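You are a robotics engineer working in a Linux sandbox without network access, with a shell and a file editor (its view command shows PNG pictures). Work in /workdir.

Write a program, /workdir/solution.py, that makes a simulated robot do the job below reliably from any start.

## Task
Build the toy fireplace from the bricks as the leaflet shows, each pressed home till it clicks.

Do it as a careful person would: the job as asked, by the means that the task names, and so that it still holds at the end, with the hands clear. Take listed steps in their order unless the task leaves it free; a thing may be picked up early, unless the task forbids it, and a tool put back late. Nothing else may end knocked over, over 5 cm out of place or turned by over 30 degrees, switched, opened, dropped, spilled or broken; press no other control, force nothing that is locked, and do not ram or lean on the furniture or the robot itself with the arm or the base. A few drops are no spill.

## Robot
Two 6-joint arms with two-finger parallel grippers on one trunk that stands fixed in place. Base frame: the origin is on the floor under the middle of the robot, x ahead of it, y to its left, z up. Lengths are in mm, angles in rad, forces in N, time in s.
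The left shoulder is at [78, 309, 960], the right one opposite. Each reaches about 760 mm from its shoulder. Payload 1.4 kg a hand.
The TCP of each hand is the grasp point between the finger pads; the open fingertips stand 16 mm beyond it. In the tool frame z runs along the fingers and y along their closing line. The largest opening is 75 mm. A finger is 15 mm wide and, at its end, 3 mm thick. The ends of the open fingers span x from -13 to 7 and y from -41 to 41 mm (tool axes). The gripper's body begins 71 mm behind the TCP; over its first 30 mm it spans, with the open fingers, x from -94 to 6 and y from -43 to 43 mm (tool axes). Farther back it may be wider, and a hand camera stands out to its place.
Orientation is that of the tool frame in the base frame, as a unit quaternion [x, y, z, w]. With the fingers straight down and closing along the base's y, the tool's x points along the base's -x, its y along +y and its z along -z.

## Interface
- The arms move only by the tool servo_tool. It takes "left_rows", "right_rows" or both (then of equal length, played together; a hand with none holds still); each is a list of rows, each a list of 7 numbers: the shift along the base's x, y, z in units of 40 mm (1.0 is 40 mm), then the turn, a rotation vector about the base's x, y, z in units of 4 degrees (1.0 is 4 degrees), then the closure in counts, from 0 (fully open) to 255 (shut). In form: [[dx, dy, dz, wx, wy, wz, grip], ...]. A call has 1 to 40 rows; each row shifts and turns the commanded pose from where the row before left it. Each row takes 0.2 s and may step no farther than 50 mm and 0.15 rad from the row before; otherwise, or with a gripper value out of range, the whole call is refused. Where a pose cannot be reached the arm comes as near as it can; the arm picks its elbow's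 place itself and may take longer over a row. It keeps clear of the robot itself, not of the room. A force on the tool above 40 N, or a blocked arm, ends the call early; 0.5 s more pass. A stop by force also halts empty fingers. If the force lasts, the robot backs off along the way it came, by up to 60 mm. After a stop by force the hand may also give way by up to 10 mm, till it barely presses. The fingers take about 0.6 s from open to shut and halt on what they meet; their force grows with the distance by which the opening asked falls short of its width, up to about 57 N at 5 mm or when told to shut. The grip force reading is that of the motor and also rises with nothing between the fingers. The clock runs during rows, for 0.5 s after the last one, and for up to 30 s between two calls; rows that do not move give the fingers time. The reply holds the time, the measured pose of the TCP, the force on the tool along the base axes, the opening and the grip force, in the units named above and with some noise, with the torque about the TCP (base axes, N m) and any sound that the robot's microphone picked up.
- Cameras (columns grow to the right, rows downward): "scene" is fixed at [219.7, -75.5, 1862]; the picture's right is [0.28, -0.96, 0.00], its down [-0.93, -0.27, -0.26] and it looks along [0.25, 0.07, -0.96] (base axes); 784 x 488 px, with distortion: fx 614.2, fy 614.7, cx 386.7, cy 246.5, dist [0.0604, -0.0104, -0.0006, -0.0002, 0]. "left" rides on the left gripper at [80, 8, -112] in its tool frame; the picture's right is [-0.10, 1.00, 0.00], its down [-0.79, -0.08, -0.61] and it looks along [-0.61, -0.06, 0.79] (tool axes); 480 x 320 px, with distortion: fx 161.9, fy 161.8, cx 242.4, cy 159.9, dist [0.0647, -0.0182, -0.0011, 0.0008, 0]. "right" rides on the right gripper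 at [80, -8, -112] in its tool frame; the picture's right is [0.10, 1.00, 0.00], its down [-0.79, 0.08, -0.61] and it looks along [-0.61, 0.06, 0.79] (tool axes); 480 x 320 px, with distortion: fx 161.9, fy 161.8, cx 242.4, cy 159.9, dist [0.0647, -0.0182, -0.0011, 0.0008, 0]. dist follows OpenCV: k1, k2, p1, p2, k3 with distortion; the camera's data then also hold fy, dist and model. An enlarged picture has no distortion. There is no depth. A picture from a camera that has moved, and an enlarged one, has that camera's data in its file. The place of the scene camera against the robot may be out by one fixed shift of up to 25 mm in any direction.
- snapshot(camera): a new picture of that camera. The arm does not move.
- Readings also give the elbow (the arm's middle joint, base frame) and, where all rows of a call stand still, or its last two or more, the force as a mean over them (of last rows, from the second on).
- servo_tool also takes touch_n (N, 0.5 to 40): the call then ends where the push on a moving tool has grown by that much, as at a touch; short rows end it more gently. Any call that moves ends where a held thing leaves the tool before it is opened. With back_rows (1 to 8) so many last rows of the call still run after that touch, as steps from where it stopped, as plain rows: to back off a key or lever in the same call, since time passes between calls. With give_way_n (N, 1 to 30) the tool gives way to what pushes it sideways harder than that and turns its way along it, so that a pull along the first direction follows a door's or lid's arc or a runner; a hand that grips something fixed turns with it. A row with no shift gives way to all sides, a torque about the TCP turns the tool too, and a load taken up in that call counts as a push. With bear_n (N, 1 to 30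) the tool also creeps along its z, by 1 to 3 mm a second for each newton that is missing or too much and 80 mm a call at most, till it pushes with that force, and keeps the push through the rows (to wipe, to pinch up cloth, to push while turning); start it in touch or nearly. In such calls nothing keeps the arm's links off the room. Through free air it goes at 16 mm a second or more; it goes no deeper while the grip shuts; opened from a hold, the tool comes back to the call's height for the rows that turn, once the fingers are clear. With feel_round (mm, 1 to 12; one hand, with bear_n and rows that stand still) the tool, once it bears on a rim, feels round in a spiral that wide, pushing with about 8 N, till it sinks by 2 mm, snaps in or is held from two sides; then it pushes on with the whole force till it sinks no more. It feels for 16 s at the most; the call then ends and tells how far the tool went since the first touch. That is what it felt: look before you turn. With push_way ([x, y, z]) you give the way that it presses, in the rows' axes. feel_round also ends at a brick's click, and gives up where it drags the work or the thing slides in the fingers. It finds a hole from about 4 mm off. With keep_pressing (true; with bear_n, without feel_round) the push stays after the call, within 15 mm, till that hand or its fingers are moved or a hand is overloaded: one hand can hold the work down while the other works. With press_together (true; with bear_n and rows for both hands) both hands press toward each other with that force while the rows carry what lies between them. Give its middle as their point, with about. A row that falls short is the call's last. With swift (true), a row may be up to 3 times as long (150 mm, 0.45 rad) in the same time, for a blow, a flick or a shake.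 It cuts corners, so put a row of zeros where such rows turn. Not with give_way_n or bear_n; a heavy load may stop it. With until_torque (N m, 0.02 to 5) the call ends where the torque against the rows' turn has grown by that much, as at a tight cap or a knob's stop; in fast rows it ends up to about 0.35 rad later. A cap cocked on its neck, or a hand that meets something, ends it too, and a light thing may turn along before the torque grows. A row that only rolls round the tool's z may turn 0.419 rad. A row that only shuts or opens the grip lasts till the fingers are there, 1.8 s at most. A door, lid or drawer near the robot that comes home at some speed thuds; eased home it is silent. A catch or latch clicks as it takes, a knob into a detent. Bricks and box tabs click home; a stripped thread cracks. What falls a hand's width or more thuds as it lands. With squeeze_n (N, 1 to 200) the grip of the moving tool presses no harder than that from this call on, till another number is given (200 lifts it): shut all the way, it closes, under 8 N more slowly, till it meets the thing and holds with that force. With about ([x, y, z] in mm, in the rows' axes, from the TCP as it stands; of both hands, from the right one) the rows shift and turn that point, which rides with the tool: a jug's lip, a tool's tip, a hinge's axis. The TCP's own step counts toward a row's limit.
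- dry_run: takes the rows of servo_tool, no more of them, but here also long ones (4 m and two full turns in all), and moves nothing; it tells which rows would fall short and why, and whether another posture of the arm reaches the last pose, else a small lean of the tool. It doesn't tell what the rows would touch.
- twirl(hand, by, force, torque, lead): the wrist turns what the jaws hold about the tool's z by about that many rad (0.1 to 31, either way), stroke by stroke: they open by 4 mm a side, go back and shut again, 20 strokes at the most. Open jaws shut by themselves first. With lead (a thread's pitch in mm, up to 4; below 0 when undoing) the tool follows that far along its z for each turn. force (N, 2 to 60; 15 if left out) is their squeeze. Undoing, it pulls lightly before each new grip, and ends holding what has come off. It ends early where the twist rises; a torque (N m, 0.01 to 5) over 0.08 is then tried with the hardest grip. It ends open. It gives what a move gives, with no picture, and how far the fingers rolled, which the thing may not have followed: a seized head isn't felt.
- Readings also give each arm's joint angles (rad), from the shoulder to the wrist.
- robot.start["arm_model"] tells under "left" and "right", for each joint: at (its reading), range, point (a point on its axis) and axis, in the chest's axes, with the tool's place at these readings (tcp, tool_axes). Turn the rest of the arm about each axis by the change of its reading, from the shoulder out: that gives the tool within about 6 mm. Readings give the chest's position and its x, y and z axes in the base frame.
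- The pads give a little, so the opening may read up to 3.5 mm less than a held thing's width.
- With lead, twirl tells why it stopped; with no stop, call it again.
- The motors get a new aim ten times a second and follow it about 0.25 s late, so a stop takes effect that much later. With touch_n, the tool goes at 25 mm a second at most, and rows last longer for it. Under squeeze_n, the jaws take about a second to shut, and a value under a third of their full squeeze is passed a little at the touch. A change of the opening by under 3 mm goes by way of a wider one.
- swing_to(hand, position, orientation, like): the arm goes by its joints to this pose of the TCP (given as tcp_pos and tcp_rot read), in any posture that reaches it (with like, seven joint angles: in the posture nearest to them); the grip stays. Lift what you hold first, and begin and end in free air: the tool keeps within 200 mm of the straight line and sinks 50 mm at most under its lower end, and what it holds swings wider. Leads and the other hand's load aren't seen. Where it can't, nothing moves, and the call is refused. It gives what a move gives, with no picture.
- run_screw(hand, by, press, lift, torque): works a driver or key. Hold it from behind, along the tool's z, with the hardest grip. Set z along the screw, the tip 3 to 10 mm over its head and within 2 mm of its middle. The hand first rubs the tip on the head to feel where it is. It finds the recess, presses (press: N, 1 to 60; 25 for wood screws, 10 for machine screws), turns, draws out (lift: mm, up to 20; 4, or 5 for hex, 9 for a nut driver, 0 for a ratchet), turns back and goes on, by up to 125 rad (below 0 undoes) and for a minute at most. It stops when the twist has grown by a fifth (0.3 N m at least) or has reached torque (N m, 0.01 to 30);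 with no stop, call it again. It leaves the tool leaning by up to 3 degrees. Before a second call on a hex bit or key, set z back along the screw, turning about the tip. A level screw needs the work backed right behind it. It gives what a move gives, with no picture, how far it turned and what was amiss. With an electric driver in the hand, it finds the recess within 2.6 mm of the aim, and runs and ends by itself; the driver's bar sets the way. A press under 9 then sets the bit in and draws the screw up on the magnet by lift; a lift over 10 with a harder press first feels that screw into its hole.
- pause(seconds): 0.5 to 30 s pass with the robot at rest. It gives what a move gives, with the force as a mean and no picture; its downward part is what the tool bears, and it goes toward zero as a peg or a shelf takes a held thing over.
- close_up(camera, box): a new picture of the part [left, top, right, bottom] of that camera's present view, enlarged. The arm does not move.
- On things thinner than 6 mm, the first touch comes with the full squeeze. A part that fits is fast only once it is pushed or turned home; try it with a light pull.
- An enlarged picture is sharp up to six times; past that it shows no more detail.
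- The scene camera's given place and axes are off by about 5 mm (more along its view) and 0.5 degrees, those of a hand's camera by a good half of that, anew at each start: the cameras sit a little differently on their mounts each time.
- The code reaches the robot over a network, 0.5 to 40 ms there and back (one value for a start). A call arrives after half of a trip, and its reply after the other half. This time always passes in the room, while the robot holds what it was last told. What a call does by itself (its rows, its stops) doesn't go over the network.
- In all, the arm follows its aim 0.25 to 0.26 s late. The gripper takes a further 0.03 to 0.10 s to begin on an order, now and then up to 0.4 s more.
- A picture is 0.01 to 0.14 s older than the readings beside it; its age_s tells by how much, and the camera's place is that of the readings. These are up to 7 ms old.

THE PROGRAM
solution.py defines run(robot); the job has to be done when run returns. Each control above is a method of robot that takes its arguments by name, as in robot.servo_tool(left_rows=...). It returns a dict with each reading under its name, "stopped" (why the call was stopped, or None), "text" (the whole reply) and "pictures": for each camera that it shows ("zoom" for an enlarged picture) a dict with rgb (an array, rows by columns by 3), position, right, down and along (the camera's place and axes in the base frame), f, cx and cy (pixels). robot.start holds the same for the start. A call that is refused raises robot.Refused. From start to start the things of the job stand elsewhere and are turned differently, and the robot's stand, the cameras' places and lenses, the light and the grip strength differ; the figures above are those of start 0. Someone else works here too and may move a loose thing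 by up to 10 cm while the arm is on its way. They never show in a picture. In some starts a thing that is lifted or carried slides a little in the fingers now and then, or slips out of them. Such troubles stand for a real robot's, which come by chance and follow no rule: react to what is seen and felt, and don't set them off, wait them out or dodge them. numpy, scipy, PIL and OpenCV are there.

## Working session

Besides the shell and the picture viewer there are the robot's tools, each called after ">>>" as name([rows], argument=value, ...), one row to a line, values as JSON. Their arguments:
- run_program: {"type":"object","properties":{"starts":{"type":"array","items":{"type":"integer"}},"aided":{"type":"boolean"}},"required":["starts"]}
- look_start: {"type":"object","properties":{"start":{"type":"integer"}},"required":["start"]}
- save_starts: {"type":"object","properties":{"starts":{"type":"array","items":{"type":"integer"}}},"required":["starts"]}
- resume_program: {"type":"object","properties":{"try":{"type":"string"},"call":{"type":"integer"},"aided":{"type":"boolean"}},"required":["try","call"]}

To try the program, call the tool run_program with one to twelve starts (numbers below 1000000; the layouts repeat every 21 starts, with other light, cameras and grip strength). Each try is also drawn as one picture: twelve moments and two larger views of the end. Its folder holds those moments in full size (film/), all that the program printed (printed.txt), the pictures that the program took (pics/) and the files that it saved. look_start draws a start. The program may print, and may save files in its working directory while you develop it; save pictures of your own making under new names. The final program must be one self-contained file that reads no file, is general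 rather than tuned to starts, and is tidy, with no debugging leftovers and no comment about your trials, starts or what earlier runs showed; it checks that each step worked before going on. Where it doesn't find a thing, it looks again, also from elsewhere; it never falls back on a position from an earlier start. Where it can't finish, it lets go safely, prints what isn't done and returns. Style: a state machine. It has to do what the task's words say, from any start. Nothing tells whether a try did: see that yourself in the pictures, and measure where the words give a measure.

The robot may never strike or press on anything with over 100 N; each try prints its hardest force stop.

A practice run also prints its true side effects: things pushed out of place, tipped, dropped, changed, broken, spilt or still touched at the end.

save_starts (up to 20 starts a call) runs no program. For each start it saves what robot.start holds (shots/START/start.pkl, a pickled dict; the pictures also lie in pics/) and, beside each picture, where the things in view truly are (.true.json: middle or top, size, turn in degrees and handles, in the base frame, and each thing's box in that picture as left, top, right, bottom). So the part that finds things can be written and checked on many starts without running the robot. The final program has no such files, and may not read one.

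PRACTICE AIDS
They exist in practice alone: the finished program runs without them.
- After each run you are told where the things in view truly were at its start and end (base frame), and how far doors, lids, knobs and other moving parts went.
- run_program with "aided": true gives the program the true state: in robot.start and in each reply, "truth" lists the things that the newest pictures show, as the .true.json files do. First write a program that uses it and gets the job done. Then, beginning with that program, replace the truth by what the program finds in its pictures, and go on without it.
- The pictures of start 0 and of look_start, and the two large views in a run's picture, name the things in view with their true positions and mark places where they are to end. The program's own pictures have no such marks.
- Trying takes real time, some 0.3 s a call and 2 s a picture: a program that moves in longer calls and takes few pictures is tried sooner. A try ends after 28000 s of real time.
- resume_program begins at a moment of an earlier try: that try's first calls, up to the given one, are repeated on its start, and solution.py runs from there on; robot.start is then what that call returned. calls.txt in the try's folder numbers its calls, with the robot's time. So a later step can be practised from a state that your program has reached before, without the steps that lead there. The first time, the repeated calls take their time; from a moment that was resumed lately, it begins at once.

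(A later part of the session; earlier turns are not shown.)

```bash
cd /workdir && sed -n 1,290p src/f_plan.py
```

```text
# ---------------------------------------------------------------- planning

LEAD_IN = 3.2
HOVER = 32.0
NEVER = 1e6


class Grasp:
    """The hand's pose on a brick. It is tilted about the closing line, toward the camera's side if positive."""

    def __init__(self, spin, tilt, place, width, cost=0.0, firm=True):
        self.spin, self.tilt, self.width, self.firm = spin, tilt, width, firm
        self.cost = cost + (tilt / 30) ** 2
        self.tool = (shift(*place) @ turn(z=spin * DEG) @ shift(z=7 * abs(np.sin(tilt * DEG)))
                     @ turn(y=-tilt * DEG) @ FINGERS_DOWN @ shift(z=-TIP))


@functools.lru_cache(None)
def grasps_of(shape):
    """The ways to hold an upright brick by its sides, without those that its symmetry repeats.

    A hold by the ends of a long brick, or by the low front of a sloped one, does for shifting it but is not firm.
    """
    found = []
    for spin, tilt in itertools.product(range(0, round(shape.period / DEG), 90), (0, 10, -10, 20, -20, 30, 40)):
        width = 2 * shape.half[1 - spin // 90 % 2]
        by_front = shape.form == "slope" and spin % 180 > 0
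        heights = ((3.0, 0),) if shape.height == PLATE or by_front else ((9.5, 0), (12.8, 0.8))
        offsets = (0, 3.5, -3.5) if shape is WHITE else (0, 6, -6)
        if shape.form == "round":
            heights, offsets = ((9.5, 0),), (-1.5,)
        if width < 50 and not by_front:
            for offset, (height, cost) in itertools.product(offsets, heights):
                place = carry(turn(z=spin * DEG), (offset, 0, height))
                found.append(Grasp(spin, tilt, place, width, cost + abs(offset) / 20))
        elif width < WIDEST - 10:
            found.append(Grasp(spin, tilt, UP * heights[0][0], width, 2, firm=False))
    return found


def freehand(tool, width, cost=0.0):
    """A grasp with any pose of the hand."""
    grasp = Grasp(0, 0, (0, 0, 0), width, cost)
    grasp.tool = tool
    return grasp


def pinch_points(shape):
    """The middles, closing lines and widths at which the fingers get two opposite faces of a brick."""
    inside = lambda points: np.min([solid.gap(points) for solid in shape.solids], 0).max() < 0
    ends = np.clip(shape.half - 8, 0, None)
    for closing, (width, end) in zip((np.eye(4), turn(z=np.pi / 2)), zip(2 * shape.half[::-1], ends)):
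        pads = np.c_[COMPASS[:, 0] * 2, np.full(4, width / 2 - 0.8), COMPASS[:, 1] * 2.5]
        for along, height in itertools.product({-end, 0, end}, {PLATE / 2, shape.height / 2, shape.height - PLATE / 2}):
            T = closing @ shift(along, 0, height)
            if width < WIDEST - 10 and inside(carry(T, np.vstack([pads, -pads]))):
                yield T, width
    for x, y, _ in shape.studs if shape.form in ("slope", "arch") else ():
        if inside(np.array([(x, y, 1)])):
            yield shift(x, y, (shape.height + STUD_HEIGHT) / 2) @ turn(x=np.pi / 2), shape.height + STUD_HEIGHT


@functools.lru_cache(None)
def holds_of(shape):
    """The ways to hold a brick from any side. Those in which the pads cover little of it cost more."""
    found, spots = [], np.array([(x, 0, z) for z in np.arange(TIP - 1, -10, -2) for x in np.arange(5.5, z - 23, -2)])
    for (T, width), tilt, flip in itertools.product(pinch_points(shape), range(0, 360, 10), (0, np.pi)):
        tool = T @ turn(y=tilt * DEG) @ turn(z=flip) @ shift(z=2 - TIP)
        pads = [carry(tool, spots + (0, side * (width / 2 - STUD_HEIGHT - 0.5), 0)) for side in (-1, 1)]
        cover = min(np.sum(np.min([solid.gap(pad) for solid in shape.solids], 0) < 0) for pad in pads)
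        if cover > 8 and carry(inv(tool), shape.corners)[:, 2].min() > -30:
            found.append(freehand(tool, width, 40 / cover + width / 40))
    return found


def settled(shape, downs):
    """How far from upright (rad) a brick comes to rest when it is let go with these directions of its own downward."""
    corners = shape.hull.corners - shape.middle
    for _ in range(50):
        pivots = corners[(downs @ corners.T).argmax(-1)]
        downs = unit(downs - 2 * DEG * unit(pivots - downs * dot(pivots, downs)[..., None]))
    return np.arccos(-downs[..., 2])


@functools.lru_cache(None)
def releases_of(shape, grasp):
    """The best attitudes in which a hand can leave a brick on the table, each after a cost for how it will lie."""
    tools = np.array([turn(x=lean * DEG) @ turn(y=-tilt * DEG) @ FINGERS_DOWN for tilt in range(-60, 71, 10)
                      for lean in (0, 45, -45, 55, -55)[:5 if abs(tilt) < 30 else 1]])
    places = tools @ inv(grasp.tool)
    feet = lowest(places, shape.hull.corners)
    drops = np.clip(feet - lowest(tools, hand_corners(grasp.width + 12)) + 1, 0, None)
    places[:, :3, 3] = -places[:, :3, :3] @ shape.middle
    places[:, 2, 3] += drops - lowest(places, shape.hull.corners)
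    downs = -places[:, 2, :3]
    rests = settled(shape, unit(downs + 0.17 * np.vstack([np.eye(3), -np.eye(3)])[:, None])).mean(0)
    costs = 8 * rests + 4 * np.abs(rests - np.arccos(-downs[:, 2].clip(-1, 1))) + drops / 3 + 3 * (1 + tools[:, 2, 2])
    return [(costs[k], places[k]) for k in np.argsort(costs) if drops[k] < 10][:6]


def on_tiptoe(spin, tilt, place, width, cost):
    """A grasp in which the lowest parts of the fingertips, rather than their middles, are at the place."""
    return Grasp(spin, tilt, place + carry(turn(z=spin * DEG), (4.5 * np.sign(tilt), 0, 0)), width, cost)


@functools.lru_cache(None)
def presses_of(shape):
    """The ways to stand the fingertips on a brick's studs, each with the point that they bear on."""
    found, tops = [], shape.studs + UP * STUD_HEIGHT
    for spin, tilt in itertools.product(range(0, 360, 15 if shape.form == "round" else 90), (0, 10, -10, 20, 30)):
        across = tops[:, spin // 90 % 2]
        rows = [tops[across == line] for line in np.unique(across)]
        width = {1: 0, 3: 2 * PITCH - 3}.get(len(rows[0]), PITCH - 3)
        for studs in rows + [tops] * (tilt == 0 and len(rows) % 2 == 0):
            found.append((on_tiptoe(spin, tilt, studs.mean(0), width, 0.5 * (width == 0)), studs.mean(0)))
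    return found


STUD_GRIPS = [on_tiptoe(spin, tilt, (x, y, PLATE + 0.6), PITCH + 2 * STUD_RADIUS, np.hypot(x, y) / 60)
              for spin in range(0, 360, 90) for tilt in (0, 10, 20, 30, 40)
              for x, y in (itertools.product((-56, -24, 24, 56), (-32, 0, 32)) if spin % 180 == 0
                           else itertools.product((-64, -32, 0, 32, 64), (-40, -8, 8, 40)))]


@functools.lru_cache(None)
def neighbours_of(goal, built):
    """Points on all that stands higher than the studs which a brick goes onto."""
    points = skin_of(parts_of(built))
    return points[points[:, 2] > goal.place[2, 3] + STUD_HEIGHT + 0.5]


@functools.lru_cache(None)
def berth_of(goal, built):
    """The sidestep that keeps a brick farthest from its neighbours on its way down, and the gap that it leaves."""
    points, options = neighbours_of(goal, built), []
    for step in 2.8 * np.array(list(itertools.product((0, 1, -1), (0, 1, -1), (0,)))):
        beside = np.abs(carry(inv(shift(*step) @ goal.place), points)[:, :2]) - goal.shape.half
        options.append((step, beside.max(1).min(initial=3.2)))
    return max(options, key=lambda option: option[1] - 0.1 * norm(option[0]))


def headroom(goal, built):
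    """How high over its goal a brick is clear of all that is built."""
    top = max(place[2, 3] + shape.height for shape, place in parts_of(built)) + STUD_HEIGHT
    return top + 14 - goal.place[2, 3]


def blindness(shape, place, tool, things):
    """A cost for how much the things hide a brick from the camera of a hand at this pose."""
    view = shift(*-carry(tool, (80, 0, -112)))
    tops = carry(view @ place, (shape.studs[:, None] + COMPASS * 6).reshape(-1, 3) + UP * STUD_HEIGHT)
    return 12 * np.any([kind.hull.moved(view @ T).hides(tops, -0.5) for kind, T in things], 0).mean()


@functools.lru_cache(None)
def fittings(goal, built):
    """The holds with which the hand fits in at a goal: grasps, the brick's poses, openings to let go, and costs."""
    points, (sidestep, berth), found = neighbours_of(goal, built), berth_of(goal, built), []
    for grasp, twin in itertools.product(grasps_of(goal.shape), goal.shape.twins):
        tool, options = shift(z=LEAD_IN * (goal.shape is HEARTH)) @ goal.place @ twin @ grasp.tool, []
        for spare, cost in ((9, 0), (5, 0.7)) if grasp.firm and grasp.tilt <= 30 else ():
            gap = min(clearance(tool, (grasp.width, grasp.width + spare), points, 0),
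                      clearance(shift(*sidestep + 9 * UP) @ tool, (grasp.width,), points, 0))
            options += [(cost + max(0, 5 - gap) ** 2 / 5, grasp.width + spare)] * int(gap > 1.4)
        if options:
            cost, release = min(options)
            cost += 5 * (berth < 2) + grasp.cost + (grasp.tilt / 20) ** 2
            for drop in (0, BRICK) if goal.shape is CANDLE else (0,):
                cost += blindness(goal.shape, shift(z=-drop) @ goal.place, tool, parts_of(built))
            found.append((grasp, goal.place @ twin, release, cost))
    return sorted(found, key=lambda item: item[-1])


def fits_in(move, built):
    """Whether the hand, as it now holds the piece, has room to set it on its studs and to open."""
    tool = shift(z=LEAD_IN) @ move.target @ inv(move.held)
    return clearance(tool, (move.grasp.width, move.release), neighbours_of(move.goal, built), 0) > 0.3


def strain(arm, tools, rise=HOVER):
    """The cost of reaching each pose from above; it grows toward the ends of the arm's reach, and where it failed."""
    room = np.minimum(arm.room(tools), arm.room(shift(z=rise) @ tools))
    usable = (room > 0.05) & (tools[..., 1, 3] * arm.outward > -150) & (intrusion(tools) == 0)
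    misses = sum(((tools[..., :3, :3] * missed[:3, :3]).sum((-1, -2)) > 2.7)
                 & (norm(tools[..., :2, 3] - missed[:2, 3]) < 30) for missed in arm.missed)
    return np.where(usable, np.clip(0.2 - room, 0, 1) * 5 + 2.0 * misses ** 2, NEVER)


def at_spots(spots, yaws):
    poses = np.tile(np.array([turn(z=yaw) for yaw in yaws]), (len(spots), 1, 1, 1))
    poses[..., :3, 3] = spots[:, None]
    return poses


class Move:
    """One arm takes a piece from its pose to a target; with a goal, that target is on the base plate."""

    def __init__(self, arm, piece, grasp, start, opening, target, release, goal=None):
        self.arm, self.piece, self.grasp, self.start, self.opening = arm, piece, grasp, start, opening
        self.target, self.release, self.goal = target, release, goal
        self.held, self.holding, self.placed, self.attitude = None, False, False, np.eye(4)
        self.carrier, self.flush, self.chances, self.cocked = arm, False, 7, np.zeros(2)


class Site:
    """What is known of the table, the base plate and the bricks, and the moves that this allows."""

    def __init__(self, arms, base):
        self.arms, self.table, self.plate = arms, Table(base[2, 3]), Piece(BASE, base)
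        self.built, self.loose, self.lost, self.doubts = [], [], [], []
        self.dice = np.random.default_rng(1)

    def model(self):
        return [(shape, self.plate.place @ place) for shape, place in parts_of(self.built)]

    def when_needed(self, kind):
        """The site as it will be when the last brick of this kind is fetched."""
        site, last = copy.copy(self), max(k for k, goal in enumerate(GOALS) if goal.shape is kind)
        site.built = list(dict.fromkeys(self.built + GOALS[:last]))
        site.loose = [piece for piece in self.loose if any(goal.shape is piece.shape for goal in GOALS[last:])]
        return site

    def things(self, but=None):
        loose = [(piece.shape, piece.place) for piece in self.loose if piece is not but]
        return loose if but is self.plate else self.model() + loose

    def in_sight(self, piece, tool):
        """Whether the camera of a hand at this pose sees all of the loose piece past the model."""
        return not blindness(piece.shape, shift(z=-piece.shape.height) @ piece.place, tool, self.model()[1:])

    def obstacles(self, but=None):
        fence = self.table.fence
        if but and but.fallen:
            fence = fence[norm(fence - but.middle) > 60]
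        return np.vstack([skin_of(self.things(but)), fence])

    def first_hit(self, eye, spot):
        """Where a brick would lie, on the model or on the table, that the eye sees in front of a spot of the table."""
        line = eye + np.outer(np.linspace(0, 1, 100), spot - eye)
        inside = np.any([shape.hull.gap(carry(inv(place), line)) < 0 for shape, place in self.model()], 0)
        height = line[inside, 2].max(initial=spot[2]) + 11
        return line[np.abs(line[:, 2] - height).argmin()]

    def topmost(self):
        """The bricks of the model that bear no other."""
        def bears(goal, other):
            studs = carry(inv(other.place) @ goal.place, goal.shape.studs)
            return other.shape.hull.gap(studs + UP).min() < 0

        return [goal for goal in self.built if not any(bears(goal, other) for other in self.built if other is not goal)]

    def loose_for(self, goal):
        return [piece for piece in self.loose if piece.shape is goal.shape and not piece.fallen]

    def spare(self, kind):
        """How many more loose bricks of this kind are known than are still needed."""
        needed = [goal.shape for goal in GOALS if goal not in self.built]
        return sum(piece.shape is kind for piece in self.loose) - needed.count(kind)

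    def missing(self):
        return [kind for kind in KINDS if self.spare(kind) < 0]

    def enter(self, piece):
        skin = carry(piece.place, piece.shape.skin)
        self.loose = [other for other in self.loose if other.shape.hull.gap(carry(inv(other.place), skin)).min() > -2]
        self.loose.append(piece)
        self.doubts = [doubt for doubt in self.doubts if norm(doubt - piece.middle) > 30]

    def doubt(self, place):
        """Notes a place for a closer look, unless a known brick accounts for it."""
        if all(norm(place - other) > 30 for other in self.doubts + [piece.middle for piece in self.loose]):
            self.doubts.append(place)

    def lose(self, piece):
        if piece in self.loose:
            self.loose.remove(piece)
        self.lost.append(piece)

    def leads(self):
        """The places where a missing brick may lie, the likeliest first."""
        last_seen = [np.r_[piece.middle[:2], self.table.level] for piece in self.lost if self.spare(piece.shape) < 0]
        return (self.doubts + last_seen)[::-1]

    def outlook(self, bases):
        """For poses of the base plate, the cost of building the rest there, and the goal to go on with at the first."""
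        @functools.lru_cache(None)
        def cost(goal, built):
            best, tried = np.full(len(bases), NEVER), set()
            for grasp, place, _, own in fittings(goal, built):
```

```bash
cd /workdir && sed -n 291,560p src/f_plan.py
```

```text
                kind = grasp.tilt, round(yaw_of(place @ turn(z=grasp.spin * DEG)) / (45 * DEG))
                todo = best > own
                if kind not in tried and todo.any():
                    tried.add(kind)
                    reach = np.min([strain(arm, bases[todo] @ (place @ grasp.tool), headroom(goal, built))
                                    for arm in self.arms], 0)
                    best[todo] = np.minimum(best[todo], own + reach)
            return best

        total, next_goal, built = 0, None, frozenset(self.built)
        for step in LEAFLET:
            orders = list(itertools.permutations([goal for goal in step if goal not in built]))
            if orders[0]:
                costs = np.array([sum(cost(goal, built.union(order[:k])) for k, goal in enumerate(order))
                                  for order in orders])
                total, next_goal = total + costs.min(0), next_goal or orders[costs[:, 0].argmin()][0]
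            built = built.union(step)
        return total, next_goal

    def picks(self, pieces, onward):
        """The ways to take up one of the pieces, cheapest first, given the onward cost for each arm and grasp."""
        options = []
        for piece, ((arm, grasp), later) in itertools.product(pieces, onward.items()):
            starts = piece.place @ piece.shape.twins
            costs = strain(arm, starts @ grasp.tool) + grasp.cost + later + piece.failures
            options += [(cost, arm, piece, grasp, start) for cost, start in zip(costs, starts) if cost < NEVER]
        points = {piece: self.obstacles(piece) for piece in pieces}
        for cost, arm, piece, grasp, start in sorted(options, key=lambda option: option[0])[:400]:
            for spare, margin in ((18, 4), (10, 2)) if self.in_sight(piece, start @ grasp.tool) else ():
                opening = min(grasp.width + spare, WIDEST)
                if clearance(start @ grasp.tool, (grasp.width, opening), points[piece], self.table.level) > margin:
                    yield cost, Move(arm, piece, grasp, start, opening, None, min(grasp.width + 12, WIDEST))
                    break

    def at_hand(self, piece):
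        return any(self.picks([piece], dict.fromkeys(itertools.product(self.arms, grasps_of(piece.shape)), 0)))

    def shut_off(self, piece):
        """Whether no hand will get at the piece when its turn comes, should the model creep a little toward it."""
        site = self.when_needed(piece.shape)
        site.plate = Piece(BASE, shift(*12 * unit((piece.middle - self.plate.middle)[:2])) @ self.plate.place)
        return not site.at_hand(piece)

    def free_spots(self, piece, keep_out=None):
        """Places on the table with room for the piece, and a cost for how cramped each is."""
        spots = self.table.places((self.table.inset > piece.shape.radius + 14)
                                  & (np.indices(self.table.top.shape) % 8 == 0).all(0))
        spots = spots[np.min([norm(spots[:, :2] - arm.chain.foot) for arm in self.arms], 0) < 570]
        points = self.obstacles(piece) if keep_out is None else np.vstack([self.obstacles(), keep_out])
        berth = cKDTree(points[:, :2]).query(spots[:, :2])[0] - piece.shape.radius
        return spots[berth > 14], np.clip(45 - berth[berth > 14], 0, None) / 30

    def reach_map(self, shape, spots):
        """For each arm and grasp, the cost of reaching the shape at each spot, twin and yaw; and those poses."""
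        poses = at_spots(spots, np.arange(24) * 15 * DEG).reshape(len(spots), len(shape.twins), -1, 4, 4)
        plain = {}
        for arm, grasp in itertools.product(self.arms, grasps_of(shape)):
            if (arm, grasp.spin, grasp.tilt) not in plain:
                cost = strain(arm, poses @ grasp.tool)
                plain[arm, grasp.spin, grasp.tilt] = np.where(cost < 0.4, 2 * cost, NEVER)
        return {(arm, grasp): plain[arm, grasp.spin, grasp.tilt]
                for arm in self.arms for grasp in grasps_of(shape)}, poses

    def set_down(self, piece, onward=None, keep_out=None):
        """The cheapest move that puts the piece down where it can be taken on; its cost comes first."""
        spots, cramped = self.free_spots(piece, keep_out)
        if piece.fallen or not len(spots):
            return NEVER, None
        reach, poses = self.reach_map(piece.shape, spots)
        ahead = self.when_needed(piece.shape)
        points = np.vstack([self.obstacles(piece), skin_of(ahead.model())])
        detour = (2.5 + cramped + norm(spots - piece.middle) / 500 + norm(spots - self.plate.middle) / 500)[:, None]

        def posed(hold, spot, yaw):
            place = poses[spot, reach[hold][spot, :, yaw].argmin(), yaw]
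            there, tool = Piece(piece.shape, place), place @ hold[1].tool
            if (clearance(tool, (hold[1].width, hold[1].width + 18), points, self.table.level) > 7
                    and ahead.in_sight(there, tool) and not self.shut_off(there)):
                return place
            return None

        for _ in range(2):
            takers = [hold for hold, cost in (onward or {}).items() if cost < NEVER]
            later = np.array([reach[hold].min(1) + hold[1].cost + onward[hold] for hold in takers] or [0 * detour])
            totals = {hold: cost.min(1) + later.min(0) + detour for hold, cost in reach.items()}
            onward = {hold: total.min() for hold, total in totals.items()}
            for cost, move in itertools.islice(self.picks([piece], onward), 8):
                total = totals[move.arm, move.grasp]
                for spot, yaw in zip(*np.unravel_index(np.argsort(total, axis=None)[:80], total.shape)):
                    if total[spot, yaw] >= NEVER:
                        break
                    move.target = posed((move.arm, move.grasp), spot, yaw)
                    if move.target is not None and (
                            not takers or posed(takers[later[:, spot, yaw].argmin()], spot, yaw) is not None):
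                        return cost, move
        return NEVER, None

    def resting_place(self, move):
        """Where the hand can easily put the piece down, the way it holds it; None if there is no such place."""
        (spots, cramped), points = self.free_spots(move.piece), self.obstacles(move.piece)
        places = at_spots(spots, np.arange(12) * 30 * DEG) @ move.attitude
        tools = places @ inv(move.held)
        cramped += np.abs(norm(spots[:, :2] - move.arm.chain.foot) - 420) / 200 + 40 / self.table.inset[self.table.cells(spots)]
        costs = strain(move.arm, tools) + cramped[:, None] + self.dice.uniform(0, 1, 12)
        for index in zip(*np.unravel_index(np.argsort(costs, axis=None)[:200], costs.shape)):
            if costs[index] < NEVER and clearance(tools[index], (move.grasp.width, move.release), points, -NEVER) > 5:
                return places[index]
        return None

    def righting(self, piece):
        """The move that leaves a fallen brick nearest to upright, or else at a handier place; None if it cannot be held."""
        starts = sorted(piece.place @ piece.shape.twins, key=lambda twin: abs(twin[2, 1]))
        points, level, options = self.obstacles(piece), self.table.level, []
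        for start, grasp in itertools.product(starts[:len(starts) // 4 or 1], holds_of(piece.shape)):
            tool = start @ grasp.tool
            if tool[2, 2] > -0.6 or abs(tool[2, 1]) > 0.65:
                continue
            opening = first_of(width for width in np.minimum(grasp.width + np.array([18, 10]), WIDEST)
                               if lowest(tool, hand_corners(width)) > level + 1
                               and clearance(tool, (grasp.width, width), points, level) > 1.5)
            for arm in self.arms if opening else ():
                cost = strain(arm, np.array([tool, backed_off(tool, HOVER)]), 0).sum() + grasp.cost + 3 * abs(tool[2, 1])
                cost += blindness(piece.shape, start, tool, self.things(piece)) + (opening < grasp.width + 11)
                for later, attitude in releases_of(piece.shape, grasp) if cost < NEVER else ():
                    move = Move(arm, piece, grasp, start, opening, None, min(grasp.width + 12, WIDEST))
                    move.held, move.attitude = inv(grasp.tool), attitude
                    options.append((cost + later, move))
        for _, move in sorted(options, key=lambda option: option[0]):
            move.target = self.resting_place(move)
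            if move.target is not None:
                return move
        return None

    def fetch(self, goal):
        """The next move on the cheapest way of a loose brick to the goal; None if there is none."""
        pieces, ends, onward = self.loose_for(goal), {}, {}
        for (grasp, place, release, cost), arm in itertools.product(fittings(goal, frozenset(self.built)), self.arms):
            cost = cost + strain(arm, self.plate.place @ place @ grasp.tool, headroom(goal, self.built))
            if cost < onward.get((arm, grasp), NEVER):
                onward[arm, grasp], ends[arm, grasp] = cost, (place, release, goal)
        best = next(self.picks(pieces, onward), (NEVER, None))
        if best[1]:
            best[1].target, best[1].release, best[1].goal = ends[best[1].arm, best[1].grasp]
        if onward and best[0] > min(onward.values()) + 3.5:
            best = min([best] + [self.set_down(piece, onward) for piece in pieces], key=lambda item: item[0])
        return best[1]

    def in_the_way(self, piece, target):
        """The outline that a piece sweeps on its slide to the target, and the other pieces within it."""
        way = [between(piece.place, target, t) for t in np.linspace(0, 1, 9)]
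        swept = Solid(np.vstack([carry(place, piece.shape.corners) + rise * UP for place in way[1:] for rise in (-99, 99)]))
        blockers = [other for other in self.loose + [self.plate]
                    if other is not piece and swept.gap(carry(other.place, other.shape.skin)).min() < 7]
        return skin_of([(piece.shape, place) for place in way]), blockers

    def better_place(self, away_from=None):
        """The move that slides the base plate to where the rest is cheapest to build; its cost comes first."""
        base, grid = self.plate.place, np.arange(-200, 201, 20)
        spots = base[:3, 3] + np.array([(x, y, 0) for x in grid for y in grid])
        if away_from:
            spots = spots[norm(spots - away_from.middle) > norm(base[:3, 3] - away_from.middle) + 35]
        spots = spots[np.min([norm(spots[:, :2] - arm.chain.foot) for arm in self.arms], 0) < 540]
        yaws = np.arange(-45, 46, 15) * DEG
        targets = at_spots(spots, yaw_of(base) + yaws).reshape(-1, 4, 4)
        costs = (4 + norm(spots - base[:3, 3])[:, None] / 40 + np.abs(yaws) * 3).ravel()
        corners = np.array([carry(target, BASE.corners) for target in targets])
        keep = self.table.inset[self.table.cells(corners)].min(1) > 18
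        targets, costs = targets[keep], costs[keep]
        if not len(targets):
            return NEVER, None
        costs = costs + np.min([self.outlook(targets @ twin)[0] for twin in BASE.twins[:1 if self.built else 2]], 0)
        chosen = [k for k in np.argsort(costs)[:150] if costs[k] < NEVER]
        ranked = sorted((costs[k] + 2.5 * len(self.in_the_way(self.plate, targets[k])[1]), k) for k in chosen)
        points = np.vstack([self.obstacles(self.plate), skin_of(self.model()[1:])])
        grips = [grasp for grasp in STUD_GRIPS if clearance(base @ grasp.tool, (30,), points, self.table.level) > 4]
        tools, own = np.array([grasp.tool for grasp in grips]), np.array([grasp.cost for grasp in grips])
        for cost, k in ranked if grips else ():
            reach = np.array([strain(arm, base @ tools) + strain(arm, targets[k] @ tools) + own for arm in self.arms])
            if reach.min() < NEVER:
                arm, grip = np.unravel_index(reach.argmin(), reach.shape)
                return cost, Move(self.arms[arm], self.plate, grips[grip], base, 28.2, targets[k], 29.0)
        return NEVER, None

    def raking(self, piece):
        """The next move toward drawing a piece nearer under the closed fingertips; None if there is none."""
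        options, points, rest = [], self.obstacles(piece), copy.copy(self)
        rest.loose = [other for other in self.loose if other is not piece]
        top = carry(piece.place, piece.shape.hull.corners)
        top = np.r_[top[top[:, 2] > top[:, 2].max() - 2, :2].mean(0), top[:, 2].max()]
        for arm, veer, share in itertools.product(self.arms, range(-60, 61, 20), (1, 0.5)):
            out = top[:2] - arm.chain.foot
            facing = shift(*top) @ turn(z=np.arctan2(out[1], out[0]))
            pull = shift(*(facing @ turn(z=veer * DEG))[:3, 0] * -share * np.clip(norm(out) - 590, 50, 130))
            end, cost = pull @ piece.place, None
            for tilt, roll in itertools.product(range(20, 61, 5), (90, -90)):
                tool = facing @ shift(x=4) @ turn(y=-tilt * DEG) @ turn(z=roll * DEG) @ FINGERS_DOWN @ shift(z=-TIP)
                way = np.array([between(tool, pull @ tool, t) for t in (0, 0.5, 1)])
                own = strain(arm, way[::2], 20).sum() + tilt / 15
                if own < NEVER and min(clearance(shift(z=4) @ T, (0,), points, self.table.level) for T in way) > 3:
                    if cost is None:
                        blockers = self.in_the_way(piece, end)[1]
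                        cost = NEVER * (self.plate in blockers) + 3 * len(blockers) + abs(veer) / 40 + 3 * (1 - share)
                        cost += 2 * (not rest.at_hand(Piece(piece.shape, end)))
                    grasp = freehand(inv(piece.place) @ tool, 0)
                    own += cost + 5 * (not self.in_sight(piece, tool))
                    options.append((own, Move(arm, piece, grasp, piece.place, 0, end, 0)))
        best = [move for cost, move in sorted(options, key=lambda option: option[0])[:3] if cost < NEVER]
        return first_of(map(self.cleared, best))

    def pressing(self, move, tried):
        """The arm, and the pose of its fingertips, with which to push the piece home: on its high side if it is cocked."""
        points, options = skin_of(parts_of(self.built)), []
        high = unit(move.cocked) * min(150 * norm(move.cocked), 12)
        for arm, (grasp, point) in itertools.product(self.arms, presses_of(move.goal.shape)):
            tool = self.plate.place @ move.target @ grasp.tool
            cost = strain(arm, tool, headroom(move.goal, self.built)) + grasp.cost + 2 * (arm is not move.arm)
            cost += norm(point[:2] - high) / 3 + 1.5 * tried.count(grasp)
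            if cost < NEVER and clearance(move.target @ grasp.tool, (grasp.width,), points, 0) > 2:
                cost += blindness(move.goal.shape, move.target, move.target @ grasp.tool, parts_of(self.built))
                options.append((cost + 0.3 * norm(to_twist(inv(arm.tool) @ tool)[3:]), arm, grasp))
        if not options:
            raise Trouble(f"no fingertip gets onto the {move.goal.shape.name}")
        return min(options, key=lambda option: option[0])[1:]

    def cleared(self, slide):
        """The slide if its way is free, else a move that takes a brick out of its way."""
        swept, blockers = self.in_the_way(slide.piece, slide.target)
        return self.set_down(blockers[0], keep_out=swept)[1] if blockers else slide

    def bring_in(self, piece):
        """A move that helps to get at a piece that no hand can take up: it is raked, or the base plate makes room."""
        move = self.raking(piece)
        if move is None and norm(piece.middle - self.plate.middle) < 200:
            slide = self.better_place(away_from=piece)[1]
            return slide and self.cleared(slide)
        return move

    def make_room(self):
        """A move that takes a brick off the part of the table where one arm hands over to the other."""
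        spots = self.table.places(self.table.inset > 40)
        middle = spots[np.max([norm(spots[:, :2] - arm.chain.foot) for arm in self.arms], 0).argmin()]
        zone = spots[norm(spots - middle) < 90]
        crowd = sorted(self.loose, key=lambda piece: norm(piece.middle - middle))
        return first_of(self.set_down(piece, keep_out=zone)[1] for piece in crowd if norm(piece.middle - middle) < 100)

    def next_move(self):
        """What to do next toward the leaflet's next brick; None if nothing helps."""
        fallen = [piece for piece in self.loose if piece.fallen]
        move = first_of(map(self.righting, fallen)) or first_of(map(self.bring_in, fallen))
        if move:
            return move
        if not self.built:
            ways = self.plate.place @ BASE.twins
            self.plate.place = ways[np.argmin(self.outlook(ways)[0] - ways[:, 0, 1])]
        (cost,), goal = self.outlook(self.plate.place[None])
        if cost > (NEVER if self.built else 10):
            better, slide = self.better_place()
            move = self.cleared(slide) if better < cost else None
            if move:
                return move
        hemmed_in = (piece for piece in self.loose if not piece.fallen and self.shut_off(piece))
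        return (first_of(self.set_down(piece)[1] or self.bring_in(piece) for piece in hemmed_in)
                or self.fetch(goal)
                or first_of(self.bring_in(piece) for piece in self.loose_for(goal) if not self.at_hand(piece))
                or self.make_room())
```

```bash
cd /workdir && sed -n 1,380p src/g_builder.py
```

```text
# ---------------------------------------------------------------- the state machine

State = enum.Enum("State", "FIND_PLATE CALIBRATE SURVEY CHOOSE SEARCH RAKE DRAG PICK SET_DOWN TUMBLE CARRY "
                           "SEAT CHECK PRESS RETAKE MEND INSPECT RECOVER WITHDRAW DONE")

LOOKING = 46.0
LIGHT_PUSH = 4.0
SUNK, ASTRAY = 2.0, 2.5
PATIENCE = 14


def bell(x, width):
    return np.exp(-0.5 * (x / width) ** 2)


def plumb(touches):
    """Corrects the last gauged offset along the line of sight, where the camera judges worst.

    At each touch, the piece stood either on top of the studs or, lined up with them, lower down. A touch gives
    the camera's place, the offset seen, the greatest height of a piece that is lined up, and the odds that it is.
    """
    eye, off = touches[-1][:2]
    distances = norm(off - eye) + np.linspace(-4, 4, 81)
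    odds = -2 * np.log1p((distances - norm(off - eye)) ** 2)
    for age, (place, seen, ceiling, likely) in enumerate(touches[::-1]):
        spots = place + distances[:, None] * unit(seen - place)
        aside, height = norm(spots[:, :2]), spots[:, 2]
        on_top = bell(height - STUD_HEIGHT, np.where(height > STUD_HEIGHT, 0.8, 0.25))
        lined_up = bell(aside, 0.25) * bell(height - np.clip(height, 0, ceiling), 0.3)
        odds += 0.6 ** age * np.log(on_top + likely * lined_up + 0.04)
    return eye + distances[odds.argmax()] * unit(off - eye)


class Builder:
    """Each state is the method of the same name; it does its step, checks it, and names the next state."""

    def __init__(self, robot):
        self.sounds = []
        self.arms = [Arm(robot, side, self.sounds) for side in ("right", "left")]
        self.dice = np.random.default_rng(0)
        self.out = set(self.arms)
        self.site = self.base = self.move = None
        self.setbacks, self.plate_lost, self.finished = 0, True, False
        self.latched_before, self.mendings, self.presses = 0, collections.Counter(), collections.defaultdict(list)

    @property
    def latched(self):
        """How many bricks hold: each clicks as it goes home and pops as it comes loose."""
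        return self.sounds.count("click") - self.sounds.count("pop")

    @property
    def clicked(self):
        return self.latched > self.latched_before

    def step(self, state):
        return getattr(self, state.name.lower())()

    def run(self):
        state = State.FIND_PLATE
        while state is not State.DONE:
            try:
                state = self.step(state)
            except Exception as trouble:
                print(f"{state.name}: {trouble}")
                self.setbacks += 1
                state = State.RECOVER if self.setbacks <= PATIENCE else State.WITHDRAW

    # ------------------------------------------------------------ moving about

    def in_turn(self):
        """The arms, first the one that is at work."""
        return sorted(self.arms, key=lambda arm: arm not in self.out)

    def travel(self, arm, end):
        """Takes an arm to a pose, high enough to clear all things. The other arm makes room first."""
        for other in self.out - {arm}:
            self.park(other)
        self.out.add(arm)
        self.cruise(arm, end)

    def load(self, arm):
        """The move, if this arm holds its piece."""
        return self.move if self.move and self.move.arm is arm and self.move.holding else None

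    def park(self, arm):
        self.cruise(arm, shift(230, arm.outward * 450, arm.chain.shoulder[1]) @ turn(z=0.6 * arm.outward) @ FINGERS_DOWN)
        self.out.discard(arm)

    def cruise(self, arm, end):
        if self.site is None:
            return arm.follow(arm.swing(end, min(arm.tool[2, 3], end[2, 3])))
        load = self.load(arm)
        points, level, options = self.site.obstacles(load and load.piece), self.site.table.level, []

        def berth(tool):
            gap = clearance(tool, (arm.width, arm.opening), points, level)
            if not load:
                return gap
            hull = load.piece.shape.hull.moved(tool @ load.held)
            return min(gap, hull.gap(points).min(), hull.corners[:, 2].min() - level)

        wanted = min(berth(arm.tool) - 1, berth(end) - 1, 15)
        for height in level + np.array([65, 90, 120, 150, 180, 220, 270]):
            way = arm.swing(end, height)
            options.append((min(map(berth, way)), way))
            if options[-1][0] >= wanted:
                break
        return arm.follow(max(options, key=lambda option: option[0])[1])

    def lookouts(self, arm):
        for out, side, rise, tilt in ((420, -160, 90, 24), (420, 160, 90, 24), (230, 160, 75, 8), (230, -160, 75, 8)):
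            x, y = arm.chain.foot + (out, side * arm.outward)
            roll = self.dice.uniform(-0.4, 0.4) if self.setbacks > 4.5 else 0
            yield shift(x, y, arm.chain.shoulder[1] + rise) @ turn(y=-tilt * DEG) @ turn(z=roll) @ FINGERS_DOWN

    def vantage(self, arm, place, roll=0.0, heights=(100, 200)):
        """A pose from which the arm's camera sees the place past the fingers; None if it reaches none."""
        facing = turn(z=np.arctan2(*(place[:2] - arm.chain.foot)[::-1]))
        points = self.site.obstacles() if self.site else np.zeros((0, 3))
        for lean, tilt, across, height in self.dice.uniform((-0.2, -0.1, -0.5, heights[0]),
                                                            (0.2, 0.6, 0.5, heights[1]), (600, 4)):
            tool = facing @ turn(x=lean, y=-tilt) @ turn(z=roll) @ FINGERS_DOWN
            camera = tool @ arm.mount
            ray = camera[:3, :3] @ (across, -0.45, 1)
            tool[:3, 3] = place - camera[:3, 3] + ray * (height + camera[2, 3]) / ray[2]
            if (250 < tool[0, 3] < max(place[0] + 30, 350) and norm(ray[:2]) < -1.1 * ray[2] and arm.room(tool) > 0.1
                    and clearance(tool, (WIDEST,), points, place[2]) > 18):
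                return tool
        return None

    def stand_over(self, place, heights):
        """Brings a camera, the nearer one if it can, to where it sees the place well."""
        for arm in sorted(self.arms, key=lambda arm: norm(place[:2] - arm.chain.foot) - 80 * (arm in self.out)):
            tool = self.vantage(arm, place, self.dice.uniform(-0.8, 0.8), heights)
            if tool is not None:
                self.travel(arm, tool)
                return arm
        return None

    def let_go(self, rise):
        """Opens the fingers and lifts the hand. Where studs stop the fingertips, they ease off and slip out first."""
        move, arm = self.move, self.move.arm
        for slack in (1.3, 1.7, 0.9, 1.3, 2.1, 0.6):
            arm.grip(move.release, free=False)
            move.holding = False
            if arm.width > move.release - 2:
                return arm.lift(rise)
            arm.grip(arm.width - slack, free=False)
            arm.lift(4)
        raise Trouble("the fingers do not open")

    # ------------------------------------------------------------ looking

    def screens(self, arm):
        load = self.load(arm)
        return arm.screens() + ([load.piece.shape.hull.moved(inv(arm.eye) @ load.held)] if load else [])

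    def spot_plate(self, arm):
        """The base plate's pose, wherever the arm's camera now sees it; else None."""
        picture = arm.enlarge(np.r_[0, 0, arm.view.size])
        stats = cv2.connectedComponentsWithStats(green_mask(picture.rgb))[2][1:]
        for x, y, w, h, area in stats[np.argsort(-stats[:, cv2.CC_STAT_AREA])[:2]]:
            if area > 100 and self.site:
                place = on_level(picture, arm.camera, (x + w / 2, y + h / 2), self.site.table.level)
                near = arm.look_at(place, 1.7 * BASE.radius)
                base = find_model(near, arm.camera, self.screens(arm), parts_of(self.site.built), place)
                if base is not None:
                    return levelled(base)
            elif area > 300:
                near = arm.look(picture.rays(list(itertools.product((x - 8, x + w + 8), (y - 8, y + h + 8)))))
                seen = find_base(near, arm.camera, arm.screens())
                if seen is not None:
                    return levelled(arm.camera @ seen)
        return None

    def known(self, arm):
        """The hand's parts and all known things, in the frame of its camera."""
        return arm.screens() + [shape.hull.moved(inv(arm.camera) @ place) for shape, place in self.site.things()]

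    def scan(self, arm):
        """Looks over the table from where the arm is: strikes off bricks that are gone and enters new ones."""
        site, camera, (w, h) = self.site, arm.camera, arm.view.size
        pictures = [arm.enlarge((left, 0, left + 0.53 * w, 0.53 * h)) for left in (0, 0.47 * w)]
        patches = site.table.add(pictures, camera, arm.screens(), arm.table_colour, site.things())
        site.loose = [piece for piece in site.loose if not site.table.lacks(piece, camera)]
        for middle, radius in patches:
            if arm.sees(middle, radius) and radius < 90:
                picture = arm.look_at(middle, radius + 32)
                for piece in identify(picture, camera, self.known(arm), arm.table_colour, middle, radius + 25):
                    site.enter(piece)
            site.doubt(middle)
        for kind in site.missing() if site.table.inset.any() else ():
            self.seek_fallen(arm, pictures, kind)

    def seek_fallen(self, arm, pictures, kind):
        """Looks closely at what has a missing brick's colour: the brick may lie there any way up."""
        site, camera = self.site, arm.camera
        alike = [shape.hull.moved(inv(camera) @ place) for shape, place in site.things()
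                 if shape is not BASE and (place[2, 3] < site.table.level + 3 or norm(shape.colour - kind.colour) < 0.8)]
        spots = site.table.suspects(kind, pictures, camera, arm.screens() + alike, arm.table_colour)
        places = [site.first_hit(camera[:3, 3], spot) for spot in spots]
        kinds, finds = [other for other in site.missing() if (other.colour == kind.colour).all()], []
        for place in [place for place in places if arm.sees(place, kind.radius)][:3 + int(self.setbacks / 3)]:
            if kind in kinds and all(quality < 0.84 for quality, _ in finds):
                picture = arm.look_at(place, 1.4 * max(other.radius for other in kinds) + 25)
                find = recognise(picture, camera, self.known(arm), arm.table_colour, kinds, place, site.table.level)
                finds += [find] if find else []
        if finds:
            site.enter(max(finds, key=lambda find: find[0])[1])

    def look_at_model(self, arm):
        """Corrects the base plate's pose from a picture of all of it."""
        parts, view = parts_of(self.site.built), inv(arm.camera)
        picture = arm.look(carry(view @ self.base, skin_of(parts) * (1.2, 1.3, 1)))
        fit = fit_model(picture, parts, view @ self.base, self.screens(arm), 13, turns=3, count=3)
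        self.plate_lost = fit.quality < 0.62
        if self.plate_lost:
            raise Trouble("the base plate is not where it was")
        self.note_base(arm.camera @ fit.T)
        return fit

    def note_base(self, base):
        self.base, self.site.plate.place = base, levelled(base, self.site.table.level)

    def sight(self, span):
        """Takes a close look at the piece of the move, which lies loose, and corrects its pose."""
        move, arm, shape = self.move, self.move.arm, self.move.piece.shape
        if shape is BASE:
            fit = self.look_at_model(arm)
        else:
            picture, view = arm.look_at(carry(move.start, shape.middle), shape.radius + span + 5), inv(arm.camera)
            walls = [kind.hull.moved(view @ place) for kind, place in self.site.model()[1:]]
            spread = LOOSE / 2 if move.piece.fallen else (5, 5, 2 + span / 3, 0.01, 0.01, 0.1)
            fit = fit_parts(picture, alone(shape), view @ move.start, arm.screens() + walls, span, spread,
                            (7, 6, 5, 4) if span > 5 else (5, 4), np.arange(-2, 3) * min(span / shape.radius / 4, 0.15),
                            axes_across(move.start[2]), count=2)
            if len(fit.outline) < 40:
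                return None
            if fit.quality < 0.64 and span < 20:
                return self.sight(20)
            if fit.quality < (0.64 if move.piece.fallen else 0.52):
                self.site.lose(move.piece)
                raise Trouble(f"the {shape.name} is not where it was")
        move.piece.place = move.start = arm.camera @ fit.T if move.piece.fallen else levelled(arm.camera @ fit.T)

    def gauge(self, span=3.0, again=True):
        """Measures the piece under the hand against its goal; gives its offset (base plate's axes)."""
        move, arm, parts = self.move, self.move.arm, parts_of(self.site.built)
        shape, seen = move.piece.shape, inv(arm.eye) @ move.held
        ring = COMPASS * (shape.radius + 14 + span)
        foot = carry(inv(arm.camera) @ self.base, move.target[:3, 3] * (1, 1, 0) + ring)
        picture = arm.look(np.vstack([carry(seen, shape.middle + ring), foot]))
        model = fit_model(picture, parts, inv(arm.camera) @ self.base, arm.screens() + [shape.hull.moved(seen)],
                          span, turns=1, count=2)
        if model.quality < 0.7 and again:
            self.look_at_model(arm)
            return self.gauge(again=False)
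        walls = [solid.moved(model.T @ place) for kind, place in parts for solid in kind.solids
                 if place[2, 3] + kind.height > move.target[2, 3] + 1]
        if move.holding:
            piece = self.fit_in_hand(picture, walls)
        else:
            piece = best_of(fit_parts(picture, alone(shape), seen, arm.screens() + walls, reach, spread, count=2)
                            for reach, spread in ((0, STEADY), (5, 4 * STEADY)))
        if len(piece.outline) < 40:
            piece.T, piece.quality = seen, 1
        if min(piece.quality, model.quality) < 0.55:
            raise Trouble(f"the {shape.name} is not seen at its place")
        self.note_base(arm.camera @ model.T)
        move.held = arm.eye @ piece.T
        return (inv(model.T) @ piece.T - move.target)[:3, 3]

    def grip_fits(self):
        return abs(self.move.arm.width + 1.2 - self.move.grasp.width) < 3

    def check_grip(self):
        if not self.grip_fits():
            raise Trouble(f"an opening of {self.move.arm.width:.0f} mm does not fit the {self.move.piece.shape.name}")

    def fit_in_hand(self, picture, walls=()):
        """Fits the held piece. If it is not plainly where it was, it has slid or turned between the pads."""
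        move, arm = self.move, self.move.arm
        seek = functools.partial(fit_parts, picture, alone(move.piece.shape), inv(arm.eye) @ move.held,
                                 arm.screens() + list(walls))
        fit = seek(0, STEADY)
        for enough, span, turns, count in ((0.8, 5, (0,), 2), (0.7, 14, np.arange(-6, 7) * 5 * DEG, 4)):
            if fit.quality < enough:
                slid = seek(span, 4 * STEADY, turns=turns, axes=axes_across(move.held[1]), count=count)
                fit = slid if slid.quality > fit.quality + 0.08 * (fit.quality > 0.62) else fit
        return fit

    def look_in_hand(self):
        """Measures how the piece sits in the fingers. Tells if it was made out."""
        move, arm, shape = self.move, self.move.arm, self.move.piece.shape
        self.check_grip()
        fit = self.fit_in_hand(arm.look_at(carry(arm.tool @ move.held, shape.middle), shape.radius + 12))
        made_out = fit.quality > 0.56
        if made_out:
            move.held = arm.eye @ fit.T
        return made_out

    # ------------------------------------------------------------ handling

    def reach_for_piece(self):
        """Brings the open hand down to its grasp of the move's piece, looking at it on the way."""
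        move, arm = self.move, self.move.arm
        arm.opening = move.opening
        self.travel(arm, backed_off(move.start @ move.grasp.tool, HOVER))
        self.sight(9)
        tip = carry(move.start @ move.grasp.tool, UP * TIP)
        above = carry(move.start, move.piece.shape.hull.corners)[:, 2].max() + 4 - tip[2]
        leeway = np.array([1.6, min(1.6, (move.opening - move.grasp.width) / 3), 1 + move.piece.shape.height / 40])
        for rise, slack in ((above, (1.5, 1.2, 3)), (0, 1)):
            for attempt in range(5):
                arm.follow([backed_off(move.start @ move.grasp.tool, rise)], pace=8)
                self.sight(3)
                miss = (inv(backed_off(move.start @ move.grasp.tool, rise)) @ arm.tool)[:3, 3]
                if (np.abs(miss) < leeway * slack * (1 + attempt / 5)).all():
                    break
        move.held = inv(arm.tool) @ move.start
        if norm(miss) > 4:
            raise Trouble(f"the fingers do not get down beside the {move.piece.shape.name}")

    def take_hold(self):
        """Shuts the fingers, which brings the piece to the middle between them."""
        move, arm = self.move, self.move.arm
        arm.grip(0, free=False)
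        self.check_grip()
        move.held = shift(y=-carry(move.held, move.piece.shape.middle)[1]) @ move.held
        move.holding = True

    def lift_off(self):
        """Lifts the piece off the studs. If the model comes along, it is set down again."""
        move, stand = self.move, self.move.arm.tool
        for _ in range(2):
            move.arm.lift(5)
            move.placed = self.gauge()[2] < STUD_HEIGHT + 0.5
            if not move.placed:
                return
        move.arm.follow([stand], pace=6, free=False)
        raise Trouble(f"the {move.piece.shape.name} clings to the studs")

    def over_goal(self, offset):
        """The hand's pose that brings the piece to its goal, but for an offset (base plate's axes)."""
        return self.base @ shift(*offset) @ self.move.target @ inv(self.move.held)

    def line_up(self, offset, tolerance):
        for attempt in range(3):
            self.move.arm.follow([self.over_goal(offset)], pace=6)
            miss = self.gauge() - offset
            if miss[2] > (3.5 if attempt else 6):
                raise Trouble(f"something is under the {self.move.piece.shape.name}")
            if norm(miss[:2]) < tolerance and miss[2] < 3.5:
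                break

    def bear(self, offsets, forces, yaws=0.0, points=0.0):
        """Puts forces on the piece, one after the other; each at an offset from its goal, a yaw, and a point on it."""
        move, arm, reads, each = self.move, self.move.arm, [], np.zeros_like(forces)
        for offset, force, yaw, point in zip(each + offsets, forces, each[:, 0] + yaws, each + points):
            stand = arm.reading_for(self.over_goal(offset) @ move.held @ turn(z=yaw) @ inv(move.held))
            reads.append(arm.leaning(stand, self.base[:3, :3] @ force, carry(move.held, point)))
        arm.play(reads, rest=2, free=False)

    def feel(self, touches, pushed=False):
        """Gauges a piece that stands on the model, which may have slid along with it.

        A round brick has one socket: once that is over its stud, no push fails to make it click.
        """
        move, arm = self.move, self.move.arm
        adrift = (arm.tool @ move.held - self.base @ move.target)[:2, 3]
        self.base = shift(*adrift / 2) @ self.base
        seen = self.gauge(min(8, 3 + norm(adrift) / 2))
        if not move.holding:
            return seen
        eye = (inv(self.base) @ arm.camera)[:3, 3] - carry(move.target, move.piece.shape.middle)
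        if pushed:
            touches[-1] = eye, seen, SUNK, 12 * (move.piece.shape.sockets > 1)
        else:
```

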